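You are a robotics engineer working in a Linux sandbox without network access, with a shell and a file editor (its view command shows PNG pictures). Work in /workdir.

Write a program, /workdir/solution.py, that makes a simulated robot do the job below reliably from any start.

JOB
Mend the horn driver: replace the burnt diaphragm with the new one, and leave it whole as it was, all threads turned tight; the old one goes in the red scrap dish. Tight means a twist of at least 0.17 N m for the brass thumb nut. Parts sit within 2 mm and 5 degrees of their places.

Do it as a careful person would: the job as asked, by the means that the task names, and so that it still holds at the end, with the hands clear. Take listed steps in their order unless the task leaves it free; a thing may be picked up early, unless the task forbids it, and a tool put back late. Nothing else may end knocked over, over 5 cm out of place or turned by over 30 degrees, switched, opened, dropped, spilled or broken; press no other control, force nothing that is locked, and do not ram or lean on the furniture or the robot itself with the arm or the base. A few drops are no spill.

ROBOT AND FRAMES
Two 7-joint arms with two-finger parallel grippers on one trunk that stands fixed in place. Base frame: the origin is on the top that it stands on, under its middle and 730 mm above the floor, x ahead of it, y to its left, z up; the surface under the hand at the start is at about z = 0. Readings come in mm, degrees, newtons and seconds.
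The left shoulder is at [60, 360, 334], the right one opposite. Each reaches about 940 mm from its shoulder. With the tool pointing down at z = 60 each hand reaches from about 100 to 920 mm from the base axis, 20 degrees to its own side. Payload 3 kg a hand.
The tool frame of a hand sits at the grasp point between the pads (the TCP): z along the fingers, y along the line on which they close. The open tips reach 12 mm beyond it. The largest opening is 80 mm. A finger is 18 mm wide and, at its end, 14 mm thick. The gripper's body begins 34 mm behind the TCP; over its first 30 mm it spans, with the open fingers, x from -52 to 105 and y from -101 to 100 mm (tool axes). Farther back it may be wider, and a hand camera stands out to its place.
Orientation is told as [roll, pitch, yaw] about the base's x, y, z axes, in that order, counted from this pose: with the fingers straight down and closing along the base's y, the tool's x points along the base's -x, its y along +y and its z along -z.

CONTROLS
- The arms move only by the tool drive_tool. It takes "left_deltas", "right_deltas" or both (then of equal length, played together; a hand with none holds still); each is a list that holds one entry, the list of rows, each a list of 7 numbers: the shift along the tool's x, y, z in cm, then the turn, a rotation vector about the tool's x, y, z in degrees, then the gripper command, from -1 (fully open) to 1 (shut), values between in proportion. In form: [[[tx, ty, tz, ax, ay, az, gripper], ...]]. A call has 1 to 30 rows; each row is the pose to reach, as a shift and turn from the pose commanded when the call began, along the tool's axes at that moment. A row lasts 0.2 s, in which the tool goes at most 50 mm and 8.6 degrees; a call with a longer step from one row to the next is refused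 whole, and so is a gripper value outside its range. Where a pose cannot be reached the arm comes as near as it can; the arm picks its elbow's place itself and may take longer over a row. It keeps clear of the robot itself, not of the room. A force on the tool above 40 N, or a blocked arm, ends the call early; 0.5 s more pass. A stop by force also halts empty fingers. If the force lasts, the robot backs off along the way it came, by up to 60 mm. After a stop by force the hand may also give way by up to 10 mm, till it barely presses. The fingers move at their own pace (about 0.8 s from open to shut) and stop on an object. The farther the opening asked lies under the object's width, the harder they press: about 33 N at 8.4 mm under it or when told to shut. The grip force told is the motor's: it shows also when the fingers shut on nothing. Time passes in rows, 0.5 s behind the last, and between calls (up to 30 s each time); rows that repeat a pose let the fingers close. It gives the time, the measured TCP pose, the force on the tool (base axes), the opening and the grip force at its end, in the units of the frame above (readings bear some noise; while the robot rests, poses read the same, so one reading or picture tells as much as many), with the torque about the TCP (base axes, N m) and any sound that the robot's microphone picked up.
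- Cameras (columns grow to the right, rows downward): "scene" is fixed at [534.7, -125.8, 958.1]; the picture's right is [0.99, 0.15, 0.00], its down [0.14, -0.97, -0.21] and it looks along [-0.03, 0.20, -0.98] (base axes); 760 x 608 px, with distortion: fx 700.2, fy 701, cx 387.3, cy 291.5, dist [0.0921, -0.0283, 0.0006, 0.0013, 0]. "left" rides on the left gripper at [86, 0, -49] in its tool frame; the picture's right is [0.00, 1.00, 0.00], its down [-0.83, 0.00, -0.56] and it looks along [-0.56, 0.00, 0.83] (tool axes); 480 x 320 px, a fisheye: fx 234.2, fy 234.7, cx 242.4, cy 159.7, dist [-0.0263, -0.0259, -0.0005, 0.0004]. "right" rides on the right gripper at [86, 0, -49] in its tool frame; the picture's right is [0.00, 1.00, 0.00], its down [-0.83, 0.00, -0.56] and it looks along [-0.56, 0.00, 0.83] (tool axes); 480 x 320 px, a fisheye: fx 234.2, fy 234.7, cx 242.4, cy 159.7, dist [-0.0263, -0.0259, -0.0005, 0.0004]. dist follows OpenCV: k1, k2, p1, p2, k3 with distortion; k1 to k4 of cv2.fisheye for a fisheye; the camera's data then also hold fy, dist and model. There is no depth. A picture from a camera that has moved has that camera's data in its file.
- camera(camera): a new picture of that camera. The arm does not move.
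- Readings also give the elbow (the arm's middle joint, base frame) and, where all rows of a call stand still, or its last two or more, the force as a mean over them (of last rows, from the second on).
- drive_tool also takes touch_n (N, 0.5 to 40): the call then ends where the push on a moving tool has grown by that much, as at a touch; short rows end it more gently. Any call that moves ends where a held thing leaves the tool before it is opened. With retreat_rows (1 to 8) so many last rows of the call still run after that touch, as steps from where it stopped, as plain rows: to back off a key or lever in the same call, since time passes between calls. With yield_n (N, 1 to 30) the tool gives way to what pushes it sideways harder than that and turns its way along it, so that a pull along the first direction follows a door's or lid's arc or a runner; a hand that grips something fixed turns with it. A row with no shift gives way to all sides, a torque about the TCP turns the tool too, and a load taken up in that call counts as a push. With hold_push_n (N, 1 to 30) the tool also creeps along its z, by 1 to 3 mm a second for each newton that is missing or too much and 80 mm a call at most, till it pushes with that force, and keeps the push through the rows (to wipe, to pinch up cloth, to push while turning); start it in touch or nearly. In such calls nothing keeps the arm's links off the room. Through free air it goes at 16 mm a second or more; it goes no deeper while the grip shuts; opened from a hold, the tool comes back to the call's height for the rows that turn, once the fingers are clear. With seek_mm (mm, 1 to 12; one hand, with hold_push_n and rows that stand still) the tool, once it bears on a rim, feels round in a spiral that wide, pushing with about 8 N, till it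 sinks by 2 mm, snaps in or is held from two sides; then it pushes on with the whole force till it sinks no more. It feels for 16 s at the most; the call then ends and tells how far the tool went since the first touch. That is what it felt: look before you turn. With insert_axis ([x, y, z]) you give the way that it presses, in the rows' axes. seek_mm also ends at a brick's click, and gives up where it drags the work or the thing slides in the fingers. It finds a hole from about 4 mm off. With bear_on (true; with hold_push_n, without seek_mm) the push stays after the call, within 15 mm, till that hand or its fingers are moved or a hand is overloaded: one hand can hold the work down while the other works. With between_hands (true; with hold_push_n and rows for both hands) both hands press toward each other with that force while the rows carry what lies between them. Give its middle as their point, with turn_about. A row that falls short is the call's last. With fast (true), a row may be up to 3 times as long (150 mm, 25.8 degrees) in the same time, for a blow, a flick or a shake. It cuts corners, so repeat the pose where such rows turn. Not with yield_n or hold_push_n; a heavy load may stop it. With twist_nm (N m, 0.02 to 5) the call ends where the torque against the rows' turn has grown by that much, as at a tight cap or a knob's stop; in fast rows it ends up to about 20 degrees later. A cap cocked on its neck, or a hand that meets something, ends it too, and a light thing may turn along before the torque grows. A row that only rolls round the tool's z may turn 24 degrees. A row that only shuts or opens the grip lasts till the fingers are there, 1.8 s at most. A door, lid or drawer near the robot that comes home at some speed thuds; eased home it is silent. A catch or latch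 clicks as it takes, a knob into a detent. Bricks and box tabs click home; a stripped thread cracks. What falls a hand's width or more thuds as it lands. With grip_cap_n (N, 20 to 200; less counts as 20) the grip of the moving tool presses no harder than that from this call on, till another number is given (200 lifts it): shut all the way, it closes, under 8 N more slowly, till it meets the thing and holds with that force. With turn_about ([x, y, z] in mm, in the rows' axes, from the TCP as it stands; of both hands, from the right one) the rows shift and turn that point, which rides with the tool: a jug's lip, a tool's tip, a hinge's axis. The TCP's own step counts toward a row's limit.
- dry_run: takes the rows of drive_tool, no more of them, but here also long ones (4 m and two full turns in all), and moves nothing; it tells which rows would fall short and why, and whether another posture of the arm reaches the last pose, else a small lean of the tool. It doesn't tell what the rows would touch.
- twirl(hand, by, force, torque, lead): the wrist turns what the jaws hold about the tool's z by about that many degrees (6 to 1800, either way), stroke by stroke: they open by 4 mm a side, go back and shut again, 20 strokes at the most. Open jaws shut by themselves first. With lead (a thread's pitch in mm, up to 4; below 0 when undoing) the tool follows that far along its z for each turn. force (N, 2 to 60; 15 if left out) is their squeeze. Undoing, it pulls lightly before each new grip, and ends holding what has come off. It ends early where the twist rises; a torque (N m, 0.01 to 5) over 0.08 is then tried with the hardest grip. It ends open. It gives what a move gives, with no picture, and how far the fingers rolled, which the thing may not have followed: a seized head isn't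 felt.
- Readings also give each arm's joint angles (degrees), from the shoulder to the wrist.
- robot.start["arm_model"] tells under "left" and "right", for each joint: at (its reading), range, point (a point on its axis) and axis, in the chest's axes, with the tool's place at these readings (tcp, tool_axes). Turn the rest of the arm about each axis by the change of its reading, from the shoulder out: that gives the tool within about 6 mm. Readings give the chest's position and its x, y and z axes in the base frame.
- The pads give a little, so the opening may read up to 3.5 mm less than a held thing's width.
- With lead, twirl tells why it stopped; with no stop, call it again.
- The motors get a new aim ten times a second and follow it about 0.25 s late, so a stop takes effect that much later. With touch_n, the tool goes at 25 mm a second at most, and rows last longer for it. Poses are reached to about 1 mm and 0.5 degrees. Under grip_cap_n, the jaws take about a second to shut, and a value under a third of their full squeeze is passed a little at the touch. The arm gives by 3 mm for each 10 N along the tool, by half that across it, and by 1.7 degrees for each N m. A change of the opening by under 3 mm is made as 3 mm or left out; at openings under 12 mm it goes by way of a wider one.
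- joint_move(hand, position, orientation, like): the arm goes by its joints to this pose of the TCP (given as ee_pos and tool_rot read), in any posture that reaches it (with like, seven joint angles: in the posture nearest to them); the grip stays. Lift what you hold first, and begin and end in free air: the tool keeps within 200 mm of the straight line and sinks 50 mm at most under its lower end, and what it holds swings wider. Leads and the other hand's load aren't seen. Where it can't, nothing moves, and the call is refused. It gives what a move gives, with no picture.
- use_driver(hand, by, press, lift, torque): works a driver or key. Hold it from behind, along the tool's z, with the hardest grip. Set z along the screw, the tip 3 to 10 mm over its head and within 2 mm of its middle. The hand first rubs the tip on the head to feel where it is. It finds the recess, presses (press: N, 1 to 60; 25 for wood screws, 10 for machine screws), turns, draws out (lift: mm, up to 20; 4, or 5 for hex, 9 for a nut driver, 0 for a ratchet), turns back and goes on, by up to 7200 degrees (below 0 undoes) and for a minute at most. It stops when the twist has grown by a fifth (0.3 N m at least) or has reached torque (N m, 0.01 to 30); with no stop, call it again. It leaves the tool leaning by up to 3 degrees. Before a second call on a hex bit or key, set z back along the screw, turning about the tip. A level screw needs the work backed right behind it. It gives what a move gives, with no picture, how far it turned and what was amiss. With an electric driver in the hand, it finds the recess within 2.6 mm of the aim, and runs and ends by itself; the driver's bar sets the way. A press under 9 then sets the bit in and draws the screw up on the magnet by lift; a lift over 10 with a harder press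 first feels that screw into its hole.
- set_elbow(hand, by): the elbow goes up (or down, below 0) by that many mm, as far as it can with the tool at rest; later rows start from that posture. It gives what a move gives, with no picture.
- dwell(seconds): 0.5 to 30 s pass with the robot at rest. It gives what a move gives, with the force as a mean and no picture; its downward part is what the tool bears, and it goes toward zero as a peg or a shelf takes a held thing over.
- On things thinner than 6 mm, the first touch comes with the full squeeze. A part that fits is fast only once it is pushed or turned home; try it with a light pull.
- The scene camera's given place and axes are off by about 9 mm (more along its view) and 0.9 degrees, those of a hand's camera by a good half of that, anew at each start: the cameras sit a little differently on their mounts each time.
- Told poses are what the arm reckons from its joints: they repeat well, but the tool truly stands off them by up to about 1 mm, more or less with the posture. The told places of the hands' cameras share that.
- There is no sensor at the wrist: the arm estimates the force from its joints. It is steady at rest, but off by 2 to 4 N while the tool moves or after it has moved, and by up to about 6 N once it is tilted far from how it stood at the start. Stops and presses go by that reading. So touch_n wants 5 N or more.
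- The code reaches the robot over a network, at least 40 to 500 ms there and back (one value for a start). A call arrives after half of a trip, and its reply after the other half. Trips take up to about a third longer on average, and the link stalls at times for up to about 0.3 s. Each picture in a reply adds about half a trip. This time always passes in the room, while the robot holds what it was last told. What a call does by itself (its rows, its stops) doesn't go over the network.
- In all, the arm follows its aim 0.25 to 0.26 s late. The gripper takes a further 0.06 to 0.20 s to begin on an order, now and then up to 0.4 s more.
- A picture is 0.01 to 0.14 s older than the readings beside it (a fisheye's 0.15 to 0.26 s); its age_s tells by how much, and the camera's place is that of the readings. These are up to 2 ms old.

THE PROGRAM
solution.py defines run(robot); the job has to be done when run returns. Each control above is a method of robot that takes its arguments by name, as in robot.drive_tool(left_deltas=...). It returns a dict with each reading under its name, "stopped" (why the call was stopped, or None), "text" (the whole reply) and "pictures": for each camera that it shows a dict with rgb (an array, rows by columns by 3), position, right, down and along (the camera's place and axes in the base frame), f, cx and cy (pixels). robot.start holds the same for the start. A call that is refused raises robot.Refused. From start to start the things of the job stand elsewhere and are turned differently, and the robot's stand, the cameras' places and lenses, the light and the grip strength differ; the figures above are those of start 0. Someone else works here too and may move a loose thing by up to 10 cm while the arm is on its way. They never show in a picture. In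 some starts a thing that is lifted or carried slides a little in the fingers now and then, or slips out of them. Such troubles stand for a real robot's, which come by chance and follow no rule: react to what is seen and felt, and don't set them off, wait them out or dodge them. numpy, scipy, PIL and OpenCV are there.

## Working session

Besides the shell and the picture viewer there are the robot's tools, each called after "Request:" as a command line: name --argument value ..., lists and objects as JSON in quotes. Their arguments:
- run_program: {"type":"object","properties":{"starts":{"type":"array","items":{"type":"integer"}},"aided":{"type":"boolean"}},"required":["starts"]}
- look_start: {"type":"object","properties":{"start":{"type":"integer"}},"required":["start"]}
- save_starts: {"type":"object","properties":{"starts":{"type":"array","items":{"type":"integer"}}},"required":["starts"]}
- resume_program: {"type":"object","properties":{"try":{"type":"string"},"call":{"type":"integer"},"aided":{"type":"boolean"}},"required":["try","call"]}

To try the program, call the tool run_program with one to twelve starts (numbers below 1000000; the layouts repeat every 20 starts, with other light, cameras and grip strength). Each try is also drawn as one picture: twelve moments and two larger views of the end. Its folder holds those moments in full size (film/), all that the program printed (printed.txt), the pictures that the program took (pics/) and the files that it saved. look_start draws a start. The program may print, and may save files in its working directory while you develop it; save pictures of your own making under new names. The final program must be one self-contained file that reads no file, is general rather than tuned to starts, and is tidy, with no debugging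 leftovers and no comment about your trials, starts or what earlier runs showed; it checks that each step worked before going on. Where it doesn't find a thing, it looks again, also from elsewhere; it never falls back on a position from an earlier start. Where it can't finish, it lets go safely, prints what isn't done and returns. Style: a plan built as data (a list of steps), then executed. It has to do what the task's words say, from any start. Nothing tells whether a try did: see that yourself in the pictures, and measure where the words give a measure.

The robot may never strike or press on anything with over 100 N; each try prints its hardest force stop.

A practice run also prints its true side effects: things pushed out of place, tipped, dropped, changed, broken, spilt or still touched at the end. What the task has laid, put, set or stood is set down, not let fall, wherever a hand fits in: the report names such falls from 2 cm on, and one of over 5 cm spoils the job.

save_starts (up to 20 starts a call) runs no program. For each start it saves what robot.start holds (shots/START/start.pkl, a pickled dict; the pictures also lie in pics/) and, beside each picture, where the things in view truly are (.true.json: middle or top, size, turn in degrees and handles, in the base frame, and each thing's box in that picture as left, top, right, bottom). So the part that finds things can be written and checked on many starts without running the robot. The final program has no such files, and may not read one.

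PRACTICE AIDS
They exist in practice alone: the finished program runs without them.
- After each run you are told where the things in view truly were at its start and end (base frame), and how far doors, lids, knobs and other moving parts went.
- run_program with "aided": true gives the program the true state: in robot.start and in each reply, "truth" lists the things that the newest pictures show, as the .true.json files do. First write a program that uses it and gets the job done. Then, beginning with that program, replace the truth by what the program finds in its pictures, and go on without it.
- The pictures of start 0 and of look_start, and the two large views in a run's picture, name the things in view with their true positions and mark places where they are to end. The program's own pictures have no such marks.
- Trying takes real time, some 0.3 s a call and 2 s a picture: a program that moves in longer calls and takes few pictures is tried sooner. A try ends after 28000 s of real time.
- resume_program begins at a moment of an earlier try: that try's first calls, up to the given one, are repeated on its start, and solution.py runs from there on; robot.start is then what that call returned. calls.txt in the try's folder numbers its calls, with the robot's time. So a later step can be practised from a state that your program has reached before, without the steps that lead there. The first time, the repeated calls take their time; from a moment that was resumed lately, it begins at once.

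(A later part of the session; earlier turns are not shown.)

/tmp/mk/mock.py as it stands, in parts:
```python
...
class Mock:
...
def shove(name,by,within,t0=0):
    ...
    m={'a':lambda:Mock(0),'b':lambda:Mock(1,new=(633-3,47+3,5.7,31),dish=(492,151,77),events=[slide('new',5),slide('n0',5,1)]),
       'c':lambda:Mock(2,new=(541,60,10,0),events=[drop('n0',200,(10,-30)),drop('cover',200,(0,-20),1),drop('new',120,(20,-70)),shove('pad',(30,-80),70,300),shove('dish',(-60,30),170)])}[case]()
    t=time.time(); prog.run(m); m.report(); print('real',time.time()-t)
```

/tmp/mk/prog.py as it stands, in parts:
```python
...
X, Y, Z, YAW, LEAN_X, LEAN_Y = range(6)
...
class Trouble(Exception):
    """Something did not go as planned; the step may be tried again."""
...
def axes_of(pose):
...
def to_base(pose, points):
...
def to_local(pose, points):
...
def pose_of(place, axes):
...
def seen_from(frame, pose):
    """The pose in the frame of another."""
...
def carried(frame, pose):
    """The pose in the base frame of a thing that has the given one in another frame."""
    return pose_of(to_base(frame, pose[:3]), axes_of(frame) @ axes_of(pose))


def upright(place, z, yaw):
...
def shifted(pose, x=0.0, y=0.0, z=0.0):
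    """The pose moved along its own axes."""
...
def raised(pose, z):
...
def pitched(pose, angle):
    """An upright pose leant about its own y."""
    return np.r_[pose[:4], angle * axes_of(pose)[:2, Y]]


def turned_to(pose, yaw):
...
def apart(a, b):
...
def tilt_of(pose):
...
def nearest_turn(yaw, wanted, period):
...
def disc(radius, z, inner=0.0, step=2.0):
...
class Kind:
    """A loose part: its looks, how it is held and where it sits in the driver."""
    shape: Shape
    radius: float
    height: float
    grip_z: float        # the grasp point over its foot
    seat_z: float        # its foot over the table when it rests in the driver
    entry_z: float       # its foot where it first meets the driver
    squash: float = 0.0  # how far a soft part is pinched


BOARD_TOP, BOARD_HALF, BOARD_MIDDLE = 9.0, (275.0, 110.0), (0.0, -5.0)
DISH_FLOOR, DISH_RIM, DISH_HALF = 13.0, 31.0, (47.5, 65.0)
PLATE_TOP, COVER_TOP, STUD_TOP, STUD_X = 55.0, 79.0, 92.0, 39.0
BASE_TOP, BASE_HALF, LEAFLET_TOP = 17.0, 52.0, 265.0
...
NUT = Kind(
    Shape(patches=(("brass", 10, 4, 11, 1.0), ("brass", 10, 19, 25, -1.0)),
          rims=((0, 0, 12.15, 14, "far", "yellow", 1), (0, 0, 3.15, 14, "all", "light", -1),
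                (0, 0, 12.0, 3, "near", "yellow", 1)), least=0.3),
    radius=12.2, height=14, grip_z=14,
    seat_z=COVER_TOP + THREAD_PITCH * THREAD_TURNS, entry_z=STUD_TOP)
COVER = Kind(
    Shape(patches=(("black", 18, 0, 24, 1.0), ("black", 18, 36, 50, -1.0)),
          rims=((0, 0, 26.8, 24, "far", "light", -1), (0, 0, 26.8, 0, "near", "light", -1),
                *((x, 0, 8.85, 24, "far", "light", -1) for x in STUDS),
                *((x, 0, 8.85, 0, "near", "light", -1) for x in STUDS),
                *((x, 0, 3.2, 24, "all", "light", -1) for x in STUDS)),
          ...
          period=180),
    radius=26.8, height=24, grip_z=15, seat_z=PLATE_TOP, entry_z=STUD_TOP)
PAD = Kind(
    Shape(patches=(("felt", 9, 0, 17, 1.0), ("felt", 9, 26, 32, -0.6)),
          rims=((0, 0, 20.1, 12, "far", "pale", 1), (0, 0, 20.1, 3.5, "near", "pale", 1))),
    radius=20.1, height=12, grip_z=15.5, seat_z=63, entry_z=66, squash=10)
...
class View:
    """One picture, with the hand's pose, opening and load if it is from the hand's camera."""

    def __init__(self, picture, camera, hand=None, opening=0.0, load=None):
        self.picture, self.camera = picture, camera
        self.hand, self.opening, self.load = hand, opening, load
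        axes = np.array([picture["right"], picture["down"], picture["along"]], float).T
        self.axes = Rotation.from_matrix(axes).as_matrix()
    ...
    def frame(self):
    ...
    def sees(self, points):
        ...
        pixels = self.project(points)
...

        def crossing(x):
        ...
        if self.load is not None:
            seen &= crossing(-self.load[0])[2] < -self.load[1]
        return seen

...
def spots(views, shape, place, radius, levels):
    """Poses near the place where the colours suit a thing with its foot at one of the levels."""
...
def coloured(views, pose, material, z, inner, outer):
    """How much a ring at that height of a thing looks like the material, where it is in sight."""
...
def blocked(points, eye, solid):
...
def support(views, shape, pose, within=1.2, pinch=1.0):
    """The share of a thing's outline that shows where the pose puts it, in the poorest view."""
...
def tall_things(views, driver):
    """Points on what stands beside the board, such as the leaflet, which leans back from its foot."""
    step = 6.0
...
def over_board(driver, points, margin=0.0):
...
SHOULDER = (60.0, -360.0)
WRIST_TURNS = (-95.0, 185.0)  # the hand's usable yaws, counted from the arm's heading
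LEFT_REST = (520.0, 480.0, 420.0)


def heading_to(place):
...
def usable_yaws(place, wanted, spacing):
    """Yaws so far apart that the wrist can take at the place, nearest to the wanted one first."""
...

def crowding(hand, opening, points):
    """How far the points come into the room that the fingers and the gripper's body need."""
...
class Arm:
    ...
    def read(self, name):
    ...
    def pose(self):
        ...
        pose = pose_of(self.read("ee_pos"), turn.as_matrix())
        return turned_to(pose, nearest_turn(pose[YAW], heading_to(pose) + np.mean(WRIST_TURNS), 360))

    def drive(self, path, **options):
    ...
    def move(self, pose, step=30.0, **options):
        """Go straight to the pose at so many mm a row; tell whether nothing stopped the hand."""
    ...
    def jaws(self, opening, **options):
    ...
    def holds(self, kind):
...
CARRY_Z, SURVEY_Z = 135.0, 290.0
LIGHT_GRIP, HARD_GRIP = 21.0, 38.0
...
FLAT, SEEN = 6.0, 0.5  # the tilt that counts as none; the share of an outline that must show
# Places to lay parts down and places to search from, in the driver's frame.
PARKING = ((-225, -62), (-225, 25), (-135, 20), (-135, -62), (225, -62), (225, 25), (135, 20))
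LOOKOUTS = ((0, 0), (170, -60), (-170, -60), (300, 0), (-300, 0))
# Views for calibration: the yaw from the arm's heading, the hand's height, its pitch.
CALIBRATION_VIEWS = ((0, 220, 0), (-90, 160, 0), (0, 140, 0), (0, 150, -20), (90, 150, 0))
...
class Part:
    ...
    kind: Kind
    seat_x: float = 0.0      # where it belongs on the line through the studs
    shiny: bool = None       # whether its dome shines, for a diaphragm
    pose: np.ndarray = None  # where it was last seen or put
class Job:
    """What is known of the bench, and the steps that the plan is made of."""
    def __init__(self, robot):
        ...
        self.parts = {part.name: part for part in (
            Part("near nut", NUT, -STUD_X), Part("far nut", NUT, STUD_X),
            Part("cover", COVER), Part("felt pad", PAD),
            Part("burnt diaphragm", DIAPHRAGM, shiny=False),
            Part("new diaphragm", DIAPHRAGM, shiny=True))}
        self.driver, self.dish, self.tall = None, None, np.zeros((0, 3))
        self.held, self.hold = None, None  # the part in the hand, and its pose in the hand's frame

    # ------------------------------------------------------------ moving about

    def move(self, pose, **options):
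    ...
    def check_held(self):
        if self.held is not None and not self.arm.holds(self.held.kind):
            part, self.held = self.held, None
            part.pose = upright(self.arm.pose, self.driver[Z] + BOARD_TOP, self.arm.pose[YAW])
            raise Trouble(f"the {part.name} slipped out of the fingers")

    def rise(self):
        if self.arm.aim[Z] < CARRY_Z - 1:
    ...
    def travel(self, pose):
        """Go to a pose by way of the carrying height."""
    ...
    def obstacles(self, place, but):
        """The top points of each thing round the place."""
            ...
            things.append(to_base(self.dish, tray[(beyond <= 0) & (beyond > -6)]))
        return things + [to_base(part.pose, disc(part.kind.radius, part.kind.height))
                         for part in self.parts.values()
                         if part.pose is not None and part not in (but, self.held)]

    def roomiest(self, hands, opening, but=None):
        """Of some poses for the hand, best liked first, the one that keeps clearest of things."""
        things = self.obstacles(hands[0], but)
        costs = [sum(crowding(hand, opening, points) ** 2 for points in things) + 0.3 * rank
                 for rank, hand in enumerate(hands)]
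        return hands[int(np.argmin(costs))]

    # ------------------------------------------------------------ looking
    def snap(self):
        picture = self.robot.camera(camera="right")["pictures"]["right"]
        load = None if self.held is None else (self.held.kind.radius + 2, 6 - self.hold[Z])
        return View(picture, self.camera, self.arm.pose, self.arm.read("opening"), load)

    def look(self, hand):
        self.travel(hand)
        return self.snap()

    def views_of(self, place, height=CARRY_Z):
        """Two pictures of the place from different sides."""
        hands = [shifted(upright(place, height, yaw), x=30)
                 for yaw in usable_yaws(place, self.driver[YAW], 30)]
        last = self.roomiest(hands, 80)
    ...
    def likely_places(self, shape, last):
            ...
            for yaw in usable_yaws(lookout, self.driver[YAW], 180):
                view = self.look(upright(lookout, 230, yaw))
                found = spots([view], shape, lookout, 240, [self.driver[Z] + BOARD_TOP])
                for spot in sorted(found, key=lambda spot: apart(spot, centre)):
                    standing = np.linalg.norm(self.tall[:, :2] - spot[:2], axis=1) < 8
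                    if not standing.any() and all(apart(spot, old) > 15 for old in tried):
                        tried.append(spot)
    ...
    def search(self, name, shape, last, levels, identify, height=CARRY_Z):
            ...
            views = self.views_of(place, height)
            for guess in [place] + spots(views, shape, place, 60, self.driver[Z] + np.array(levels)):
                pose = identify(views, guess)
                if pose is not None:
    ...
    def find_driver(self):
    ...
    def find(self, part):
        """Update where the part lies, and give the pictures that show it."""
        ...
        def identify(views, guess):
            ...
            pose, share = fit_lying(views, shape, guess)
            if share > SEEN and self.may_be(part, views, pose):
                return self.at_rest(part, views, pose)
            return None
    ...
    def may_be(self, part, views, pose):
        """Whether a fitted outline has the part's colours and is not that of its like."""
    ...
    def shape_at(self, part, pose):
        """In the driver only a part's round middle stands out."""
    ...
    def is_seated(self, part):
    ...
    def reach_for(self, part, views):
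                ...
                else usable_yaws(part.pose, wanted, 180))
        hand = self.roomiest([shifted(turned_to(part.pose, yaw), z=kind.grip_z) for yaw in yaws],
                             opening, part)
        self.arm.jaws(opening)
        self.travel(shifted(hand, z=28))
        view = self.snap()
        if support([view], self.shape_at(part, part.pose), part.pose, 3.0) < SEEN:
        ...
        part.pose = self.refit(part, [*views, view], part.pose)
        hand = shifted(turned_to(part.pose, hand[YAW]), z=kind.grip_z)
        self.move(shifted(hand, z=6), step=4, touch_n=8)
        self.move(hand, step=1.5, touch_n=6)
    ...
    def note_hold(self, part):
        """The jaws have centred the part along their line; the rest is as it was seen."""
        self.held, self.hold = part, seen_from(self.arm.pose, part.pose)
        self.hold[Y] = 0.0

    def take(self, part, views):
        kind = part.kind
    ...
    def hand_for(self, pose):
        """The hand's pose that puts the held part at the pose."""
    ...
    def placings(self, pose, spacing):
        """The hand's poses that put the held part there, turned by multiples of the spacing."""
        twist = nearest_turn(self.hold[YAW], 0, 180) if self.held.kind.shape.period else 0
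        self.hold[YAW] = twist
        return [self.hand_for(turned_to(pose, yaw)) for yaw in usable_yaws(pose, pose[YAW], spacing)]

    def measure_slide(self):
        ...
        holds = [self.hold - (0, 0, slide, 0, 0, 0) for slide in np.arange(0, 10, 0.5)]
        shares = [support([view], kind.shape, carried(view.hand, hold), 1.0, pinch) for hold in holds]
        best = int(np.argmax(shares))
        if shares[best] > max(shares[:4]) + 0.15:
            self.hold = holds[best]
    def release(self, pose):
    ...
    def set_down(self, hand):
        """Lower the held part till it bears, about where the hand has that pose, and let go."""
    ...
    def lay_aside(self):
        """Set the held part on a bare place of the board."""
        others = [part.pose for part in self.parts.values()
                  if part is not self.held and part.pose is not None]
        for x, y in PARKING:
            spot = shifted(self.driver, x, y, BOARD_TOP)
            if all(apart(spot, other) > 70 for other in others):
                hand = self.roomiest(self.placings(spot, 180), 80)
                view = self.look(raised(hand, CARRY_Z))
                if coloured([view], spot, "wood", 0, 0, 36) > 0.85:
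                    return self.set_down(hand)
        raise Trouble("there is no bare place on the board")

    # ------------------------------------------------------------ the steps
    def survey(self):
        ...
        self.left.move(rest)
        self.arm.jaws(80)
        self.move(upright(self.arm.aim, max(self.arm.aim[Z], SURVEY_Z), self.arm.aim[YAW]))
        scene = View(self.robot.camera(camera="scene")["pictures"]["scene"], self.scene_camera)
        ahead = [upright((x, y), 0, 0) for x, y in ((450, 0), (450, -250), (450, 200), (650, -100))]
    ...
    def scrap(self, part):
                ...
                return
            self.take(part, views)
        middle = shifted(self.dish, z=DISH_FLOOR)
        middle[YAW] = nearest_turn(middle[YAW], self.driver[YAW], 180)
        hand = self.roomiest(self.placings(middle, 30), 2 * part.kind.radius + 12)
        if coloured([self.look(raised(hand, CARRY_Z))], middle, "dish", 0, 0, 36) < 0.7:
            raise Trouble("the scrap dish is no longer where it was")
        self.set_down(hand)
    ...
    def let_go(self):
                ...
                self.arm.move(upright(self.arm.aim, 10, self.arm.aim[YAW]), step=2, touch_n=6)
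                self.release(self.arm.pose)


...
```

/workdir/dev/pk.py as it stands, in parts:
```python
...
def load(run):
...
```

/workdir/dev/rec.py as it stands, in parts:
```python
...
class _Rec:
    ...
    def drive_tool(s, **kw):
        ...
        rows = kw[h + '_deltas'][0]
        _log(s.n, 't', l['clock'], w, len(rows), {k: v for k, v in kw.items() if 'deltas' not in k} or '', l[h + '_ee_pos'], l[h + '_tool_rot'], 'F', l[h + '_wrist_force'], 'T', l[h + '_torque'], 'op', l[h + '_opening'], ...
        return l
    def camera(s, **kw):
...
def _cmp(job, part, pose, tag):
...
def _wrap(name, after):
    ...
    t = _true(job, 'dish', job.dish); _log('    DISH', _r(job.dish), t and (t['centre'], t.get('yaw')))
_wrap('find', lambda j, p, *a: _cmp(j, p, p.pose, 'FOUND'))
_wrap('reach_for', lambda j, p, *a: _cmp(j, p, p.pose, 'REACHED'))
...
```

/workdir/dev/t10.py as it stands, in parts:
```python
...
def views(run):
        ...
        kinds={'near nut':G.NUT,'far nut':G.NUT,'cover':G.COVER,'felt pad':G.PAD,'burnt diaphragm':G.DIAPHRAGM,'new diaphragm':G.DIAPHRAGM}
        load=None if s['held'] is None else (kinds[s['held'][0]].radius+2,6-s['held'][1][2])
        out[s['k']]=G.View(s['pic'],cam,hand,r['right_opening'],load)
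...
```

View /workdir/pics/s.png

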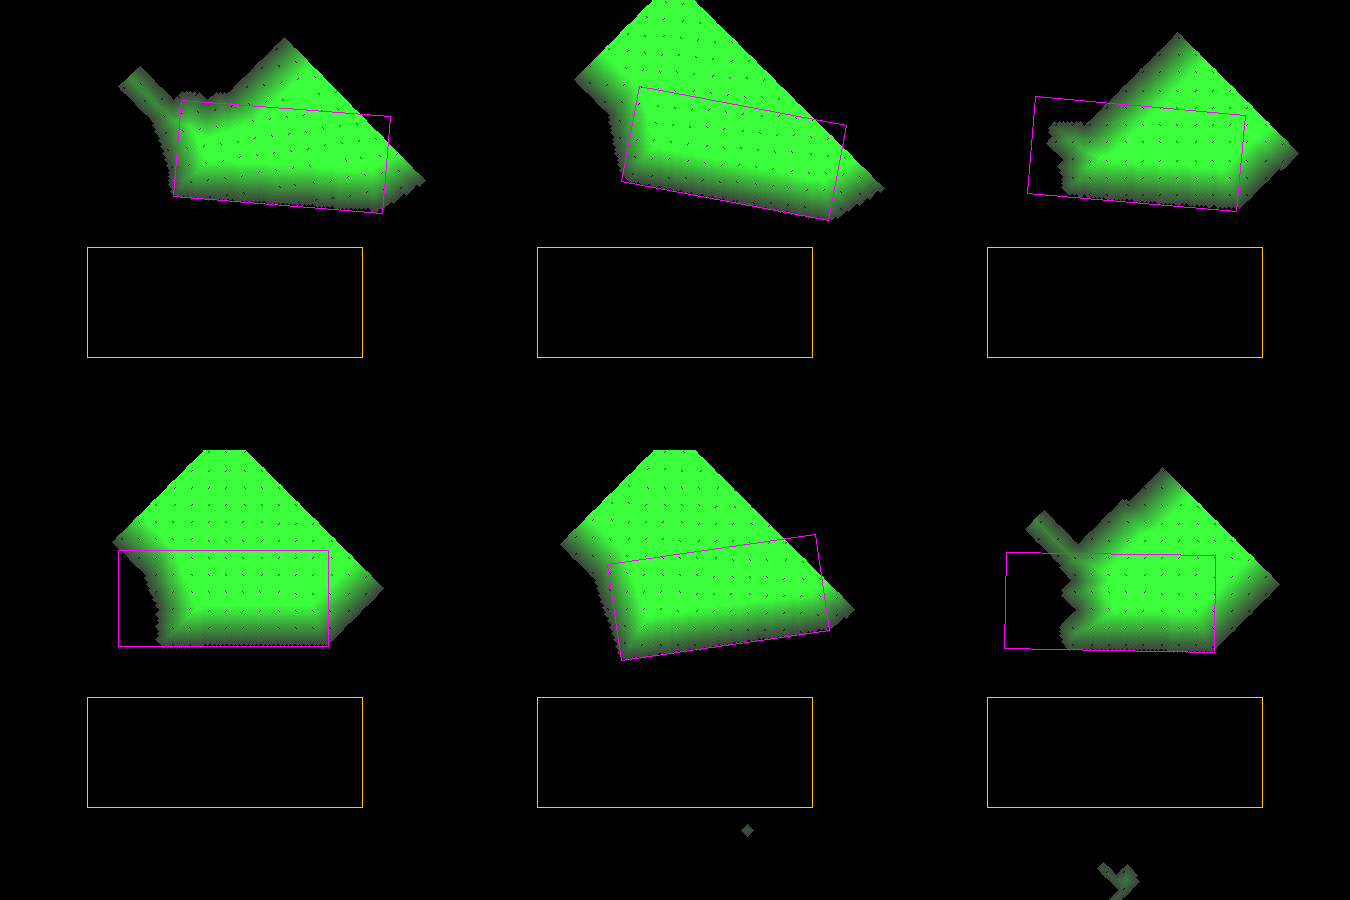

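```bash
cd /workdir/dev; python3 - <<'EOF'
def edit(path, pairs):
    s=open(path).read()
    for a,b in pairs:
        assert s.count(a)==1,(s.count(a),a)
        s=s.replace(a,b)
    open(path,'w').write(s)
edit('p1_vision.py',[
('''    return pose_of(to_base(frame, pose[:3]), axes_of(frame) @ axes_of(pose))
''','''    result = pose_of(to_base(frame, pose[:3]), axes_of(frame) @ axes_of(pose))
    return turned_to(result, nearest_turn(result[YAW], frame[YAW] + pose[YAW], 360))
'''),
('''    """An upright pose leant about its own y."""
    return np.r_[pose[:4], angle * axes_of(pose)[:2, Y]]
''','''    """The pose leant about its own y."""
    return carried(pose, np.array([0, 0, 0, 0, 0, angle], float))
'''),
('''    squash: float = 0.0  # how far a soft part is pinched
''','''    squash: float = 0.0  # how far a soft part is pinched

    @property
    def solids(self):
        return self.shape.solids or ((0, 0, self.radius, 0, self.height),)
'''),
('grip_z=15, seat_z=PLATE_TOP','grip_z=18, seat_z=PLATE_TOP'),
('''    """One picture, with the hand's pose, opening and load if it is from the hand's camera."""
''','''    """One picture; for the hand's camera, with the hand's pose, opening and load (kind, pose)."""
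'''),
('''            seen &= crossing(-self.load[0])[2] < -self.load[1]
''','''            kind, pose = self.load
            local, eye = to_local(pose, points).reshape(-1, 3), to_local(pose, self.frame()[0])
            for x, y, radius, bottom, top in kind.solids:
                seen &= ~blocked(local, eye, (x, y, radius + 2, bottom - 7, top)).reshape(seen.shape)
'''),
('''    """Points on what stands beside the board, such as the leaflet, which leans back from its foot."""''',
 '''    """Points on what stands beside the board: the leaflet, which leans back from its foot."""'''),
])
edit('p2_job.py',[
('''LEFT_REST = (520.0, 480.0, 420.0)
''','''WRIST_Z, WRIST_ROOM = 210.0, 345.0  # the wrist over the grasp point; its room from the shoulder
LEFT_REST = (520.0, 480.0, 420.0)
'''),
('''def crowding(hand, opening, points):''','''def cramp(hand):
    """How much nearer to the shoulder the wrist comes than the folded elbow likes."""
    return max(0.0, WRIST_ROOM - apart(to_base(hand, (0, 0, WRIST_Z)), SHOULDER))


def eased(hand):
    """An upright pose of the hand, leant away from the shoulder where that eases the elbow."""
    heading, lean = np.radians(heading_to(hand)), min(25.0, np.degrees(cramp(hand) / WRIST_Z))
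    return np.r_[hand[:4], -lean * np.sin(heading), lean * np.cos(heading)]


def crowding(hand, opening, points):'''),
('''        return turned_to(pose, nearest_turn(pose[YAW], heading_to(pose) + np.mean(WRIST_TURNS), 360))
''','''        middle = heading_to(pose) + np.mean(WRIST_TURNS)
        return turned_to(pose, nearest_turn(pose[YAW], middle, 360))
'''),
('''# Places to lay parts down and places to search from, in the driver's frame.
PARKING = ((-225, -62), (-225, 25), (-135, 20), (-135, -62), (225, -62), (225, 25), (135, 20))
LOOKOUTS = ((0, 0), (170, -60), (-170, -60), (300, 0), (-300, 0))
''','''# Spare places to lay parts down and places to search from, in the driver's frame.
SPARE_PLACES = ((-170, -25), (120, 35), (-100, -165), (0, -165), (100, -165))
LOOKOUTS = ((0, 0), (170, -60), (-130, -60), (280, 0))
'''),
('''    seat_x: float = 0.0      # where it belongs on the line through the studs
''','''    aside: tuple = ()        # where it waits meanwhile, in the driver's frame
    seat_x: float = 0.0      # where it belongs on the line through the studs
'''),
('''            Part("near nut", NUT, -STUD_X), Part("far nut", NUT, STUD_X),
            Part("cover", COVER), Part("felt pad", PAD),
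''','''            Part("near nut", NUT, (-155, -88), -STUD_X), Part("far nut", NUT, (-113, -92), STUD_X),
            Part("cover", COVER, (-135, 50)), Part("felt pad", PAD, (-122, -30)),
'''),
('''and its pose in the hand's frame
''','''and its pose in the hand's frame
        self.clinging = False              # whether it stayed on a finger when they last opened
'''),
('''        return things + [to_base(part.pose, disc(part.kind.radius, part.kind.height))
                         for part in self.parts.values()
                         if part.pose is not None and part not in (but, self.held)]

    def roomiest(self, hands, opening, but=None):
        """Of some poses for the hand, best liked first, the one that keeps clearest of things."""
        things = self.obstacles(hands[0], but)
        costs = [sum(crowding(hand, opening, points) ** 2 for points in things) + 0.3 * rank
                 for rank, hand in enumerate(hands)]
        return hands[int(np.argmin(costs))]
''','''        return things + [to_base(part.pose, np.concatenate([
            disc(radius, top) + (x, y, 0) for x, y, radius, _, top in part.kind.solids]))
            for part in self.lying(but)]

    def lying(self, but=None):
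        return [part for part in self.parts.values()
                if part.pose is not None and part not in (but, self.held)]

    def roomiest(self, hands, opening, but=None, handicaps=0.0):
        """Of some poses for the hand, best liked first, the one that keeps clearest of things."""
        things = self.obstacles(hands[0], but)
        costs = [sum(crowding(hand, opening, points) ** 2 for points in things)
                 + (cramp(hand) / 6) ** 2 + 0.3 * rank for rank, hand in enumerate(hands)]
        return hands[int(np.argmin(np.add(costs, handicaps)))]
'''),
('''        load = None if self.held is None else (self.held.kind.radius + 2, 6 - self.hold[Z])
        return View(picture, self.camera, self.arm.pose, self.arm.read("opening"), load)

    def look(self, hand):
        self.travel(hand)
        return self.snap()
''','''        load = None if self.held is None else (self.held.kind, carried(self.arm.pose, self.hold))
        return View(picture, self.camera, self.arm.pose, self.arm.read("opening"), load)

    def look(self, hand):
        self.rise()
        if self.held is None:
            self.arm.asked_opening = 80.0
        self.travel(hand)
        return self.snap()

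    def look_before(self, hand):
        """A picture of the place where the hand is to go, from over it."""
        return self.look(eased(shifted(upright(hand, CARRY_Z, hand[YAW]), x=30)))
'''),
('''        hands = [shifted(upright(place, height, yaw), x=30)
''','''        hands = [eased(shifted(upright(place, height, yaw), x=30))
'''),
('''self.look(upright(lookout, 230, yaw))''','''self.look(eased(upright(lookout, 230, yaw)))'''),
('''axis=1) < 8
''','''axis=1) < 20
'''),
('''            for guess in [place] + spots(views, shape, place, 60, self.driver[Z] + np.array(levels)):
''','''            for guess in [place] + spots(views, shape, place, 60, np.add(levels, self.driver[Z])):
'''),
('''            if share > SEEN and self.may_be(part, views, pose):
''','''            if share > SEEN + 0.1 and self.may_be(part, views, pose):
'''),
('''        hand = self.roomiest([shifted(turned_to(part.pose, yaw), z=kind.grip_z) for yaw in yaws],
                             opening, part)
        self.arm.jaws(opening)
        self.travel(shifted(hand, z=28))
''','''        pitches = (0,) if self.is_seated(part) else (0, 20, -20)
        hands = [pitched(shifted(turned_to(part.pose, yaw), z=kind.grip_z + abs(pitch) / 10), pitch)
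                 for pitch in pitches for yaw in yaws]
        hand = self.roomiest(hands, opening, part, np.repeat(np.abs(pitches), len(yaws)))
        grasp = seen_from(part.pose, hand)
        self.arm.asked_opening = opening
        self.travel(shifted(hand, z=28))
'''),
('''        hand = shifted(turned_to(part.pose, hand[YAW]), z=kind.grip_z)
''','''        yaw, hand = hand[YAW], carried(part.pose, grasp)
        hand[YAW] = nearest_turn(hand[YAW], yaw, 360)
'''),
('''        """The jaws have centred the part along their line; the rest is as it was seen."""
        self.held, self.hold = part, seen_from(self.arm.pose, part.pose)
        self.hold[Y] = 0.0
''','''        """The jaws have centred the part along their line; the rest is as it was seen."""
        self.held, self.hold = part, seen_from(self.arm.pose, part.pose)
        self.hold[Y] = 0.0
        self.hold[YAW] = nearest_turn(self.hold[YAW], 0, 180) if part.kind.shape.period else 0.0
'''),
('''        twist = nearest_turn(self.hold[YAW], 0, 180) if self.held.kind.shape.period else 0
        self.hold[YAW] = twist
        return [self.hand_for(turned_to(pose, yaw)) for yaw in usable_yaws(pose, pose[YAW], spacing)]
''','''        yaws = usable_yaws(pose, pose[YAW], spacing)
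        return [self.hand_for(turned_to(pose, yaw)) for yaw in yaws]
'''),
('''        shares = [support([view], kind.shape, carried(view.hand, hold), 1.0, pinch) for hold in holds]
''','''        shares = [support([view], kind.shape, carried(view.hand, hold), 1.0, pinch)
                  for hold in holds]
'''),
('''        part, self.held = self.held, None
        part.pose = pose
        self.arm.jaws(2 * part.kind.radius + 12)
        self.rise()
''','''        """Draw the fingers off the part, and feel that it has not stayed on one of them."""
        part, self.held, hand = self.held, None, self.arm.aim
        part.pose, width = pose, 2 * part.kind.radius
        self.arm.jaws(width + 12)
        if self.clinging:
            self.move(pitched(hand - (0, 0, 4, 0, 0, 0), 12), step=1, touch_n=25)
        self.move(shifted(hand, z=24), step=8)
        self.arm.jaws(width - 12, grip_cap_n=LIGHT_GRIP)
        self.clinging = self.arm.holds(part.kind)
        if self.clinging:
            self.held = part
            raise Trouble(f"the {part.name} clings to a finger")
        self.rise()
'''),
('''        """Set the held part on a bare place of the board."""
        others = [part.pose for part in self.parts.values()
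                  if part is not self.held and part.pose is not None]
        for x, y in PARKING:
            spot = shifted(self.driver, x, y, BOARD_TOP)
            if all(apart(spot, other) > 70 for other in others):
                hand = self.roomiest(self.placings(spot, 180), 80)
                view = self.look(raised(hand, CARRY_Z))
                if coloured([view], spot, "wood", 0, 0, 36) > 0.85:
                    return self.set_down(hand)
        raise Trouble("there is no bare place on the board")
''','''        """Set the held part on a bare place of the board, or else of the mat."""
        kind = self.held.kind
        for x, y in filter(None, (self.held.aside, *SPARE_PLACES)):
            spot = shifted(self.driver, x, y)
            ground, level = ("wood", BOARD_TOP) if over_board(self.driver, spot[:3]) else ("mat", 0)
            spot[Z] += level
            if all(apart(spot, other.pose) > kind.radius + other.kind.radius + 14
                   for other in self.lying()):
                hand = self.roomiest(self.placings(spot, 180), 2 * kind.radius + 12)
                view = self.look_before(hand)
                if all(coloured([view], shifted(spot, x, y), ground, 0, 0, radius + 8) > 0.8
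                       for x, y, radius, _, _ in kind.solids):
                    return self.set_down(hand)
        raise Trouble(f"there is no bare place for the {self.held.name}")
'''),
('''coloured([self.look(raised(hand, CARRY_Z))], middle''','''coloured([self.look_before(hand)], middle'''),
('''        self.take(part, views)
        self.find_driver()
''','''        self.take(part, views)
        if tilt_of(self.hold) > FLAT:
            self.lay_aside()
            self.take(part, self.find(part))
        self.find_driver()
'''),
('''                self.release(self.arm.pose)
''','''                self.arm.jaws(80)
                self.arm.move(raised(self.arm.aim, CARRY_Z), step=15)
'''),
])
edit('rec.py',[
("_wrap('find', lambda j, p, *a: _cmp(j, p, p.pose, 'FOUND'))",
 """_find0 = Job.find
def _find(self, part):
    views = _find0(self, part)
    _cmp(self, part, part.pose, 'FOUND s=%.2f c=%.2f' % (support(views, self.shape_at(part, part.pose), part.pose), coloured(views, part.pose, *part.kind.shape.patches[0][:4])))
    return views
Job.find = _find"""),
("'j7', l[h + '_joint angles'][-1],","'j', [round(l[h + '_joint angles'][i]) for i in (2, 3, 6)],"),
])
edit('t10.py',[("(kinds[s['held'][0]].radius+2,6-s['held'][1][2])","(kinds[s['held'][0]],G.carried(hand,s['held'][1]))")])
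EOF
cat > build.sh <<'EOF'
#!/bin/sh
cd /workdir/dev; cat p1_vision.py p2_job.py > prog.py
if [ "$1" = rec ]; then cat prog.py rec.py > ../solution.py; elif [ "$1" = final ]; then cp prog.py ../solution.py; fi
EOF
chmod +x build.sh; ./build.sh; python3 - <<'EOF'
s=open('/workdir/dev/mock.py').read()
s=s.replace("shove('dish',(-60,30),170)])}","shove('dish',(-60,30),170)]),\n 'd':lambda:Mock(3,new=(600,-10,0,0),events=[shove('n0',(-60,-65),90,400),shove('pad',(40,-60),70,300),shove('new',(-70,-50),80,250),shove('cover',(-70,-60),90,350)])}")
open('/workdir/dev/mock.py','w').write(s)
EOF
(OMP_NUM_THREADS=1 timeout 280 python3 mock.py b > /tmp/a.txt 2>&1;OMP_NUM_THREADS=1 timeout 280 python3 mock.py a >> /tmp/a.txt 2>&1 ) &  (OMP_NUM_THREADS=1 timeout 280 python3 mock.py c > /tmp/b.txt 2>&1; OMP_NUM_THREADS=1 timeout 280 python3 mock.py d >> /tmp/b.txt 2>&1); wait; cat /tmp/a.txt /tmp/b.txt
```

```text
   EVENT slide new
   EVENT slide n0
The horn driver is mended.
clock 811 calls 288 pics 94 {'n0': ([-39.0, -0.0, 79.0], 6.06), 'n1': ([39.0, 0.0, 79.0], 6.06), 'cover': ([0.0, 0.0, 55.0], None), 'pad': ([0.0, 0.0, 63.0], None), 'burnt': ([155.3, 48.3, 13.0], None), 'new': ([0.0, 0.0, 49.0], None)}
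real 31.6038978099823
The horn driver is mended.
clock 800 calls 285 pics 92 {'n0': ([-39.0, -0.0, 79.0], 6.06), 'n1': ([39.0, 0.0, 79.0], 6.06), 'cover': ([0.0, 0.0, 55.0], None), 'pad': ([0.0, 0.0, 63.0], None), 'burnt': ([218.8, -5.1, 13.0], None), 'new': ([0.0, 0.0, 49.0], None)}
real 29.904950857162476
   EVENT drop n0 [-169. -116.    0.]
park near nut: the near nut slipped out of the fingers
   EVENT shove pad [-157. -108.    9.]
   EVENT shove dish [197.  59.   0.]
scrap burnt diaphragm: the scrap dish is no longer where it was
   EVENT drop new [  66. -101.    9.]
seat new diaphragm: the new diaphragm slipped out of the fingers
   EVENT drop cover [-53.  17.   9.]
seat cover: the cover slipped out of the fingers
seat cover: the cover was not found
seat cover: the cover was not found
seat cover: the cover was not found
seat cover: the cover was not found
Not done: seat cover, seat near nut, tighten near nut, seat far nut, tighten far nut, inspect burnt diaphragm
clock 857 calls 306 pics 144 {'n0': ([-155.0, -87.9, 9.0], None), 'n1': ([-112.6, -92.1, 9.0], None), 'cover': ([-53.1, 16.6, 9.0], None), 'pad': ([0.0, 0.0, 63.0], None), 'burnt': ([198.3, 59.4, 13.0], None), 'new': ([0.0, 0.0, 49.0], None)}
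real 226.06649017333984
   EVENT shove new [  33. -127.    0.]
seat new diaphragm: the new diaphragm is no longer where it was
   EVENT shove pad [-136. -100.    9.]
   EVENT shove n0 [-243.  -92.    9.]
seat felt pad: the felt pad is no longer where it was
   EVENT shove cover [-227.   57.    9.]
seat cover: the cover is no longer where it was
The horn driver is mended.
clock 994 calls 355 pics 124 {'n0': ([-39.0, -0.0, 79.0], 6.06), 'n1': ([39.0, 0.0, 79.0], 6.06), 'cover': ([0.0, 0.0, 55.0], None), 'pad': ([0.0, 0.0, 63.0], None), 'burnt': ([217.8, -4.7, 13.0], None), 'new': ([0.0, 0.0, 49.0], None)}
real 50.566354513168335
```

```bash
cd /workdir/dev; ./build.sh rec; cd /tmp/mk; cp /workdir/solution.py prog.py; cp /workdir/dev/mock.py .; OMP_NUM_THREADS=1 timeout 550 python3 mock.py a | head -2; grep -c Traceback log.txt; grep FOUND log.txt | head -3
```

```text
The horn driver is mended.
clock 800 calls 285 pics 92 {'n0': ([-39.0, -0.0, 79.0], 6.06), 'n1': ([39.0, 0.0, 79.0], 6.06), 'cover': ([0.0, 0.0, 55.0], None), 'pad': ([0.0, 0.0, 63.0], None), 'burnt': ([218.8, -5.1, 13.0], None), 'new': ([0.0, 0.0, 49.0], None)}
0
    FOUND s=0.96 c=0.99 near nut [389.5, -20.6, 79.0, 45.0, 0.0, 0.0]
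    FOUND s=0.96 c=0.98 far nut [444.6, 34.5, 79.0, 45.0, 0.0, 0.0]
    FOUND s=0.94 c=1.00 cover [417.0, 7.0, 55.0, 45.0, 0.0, 0.0]
```

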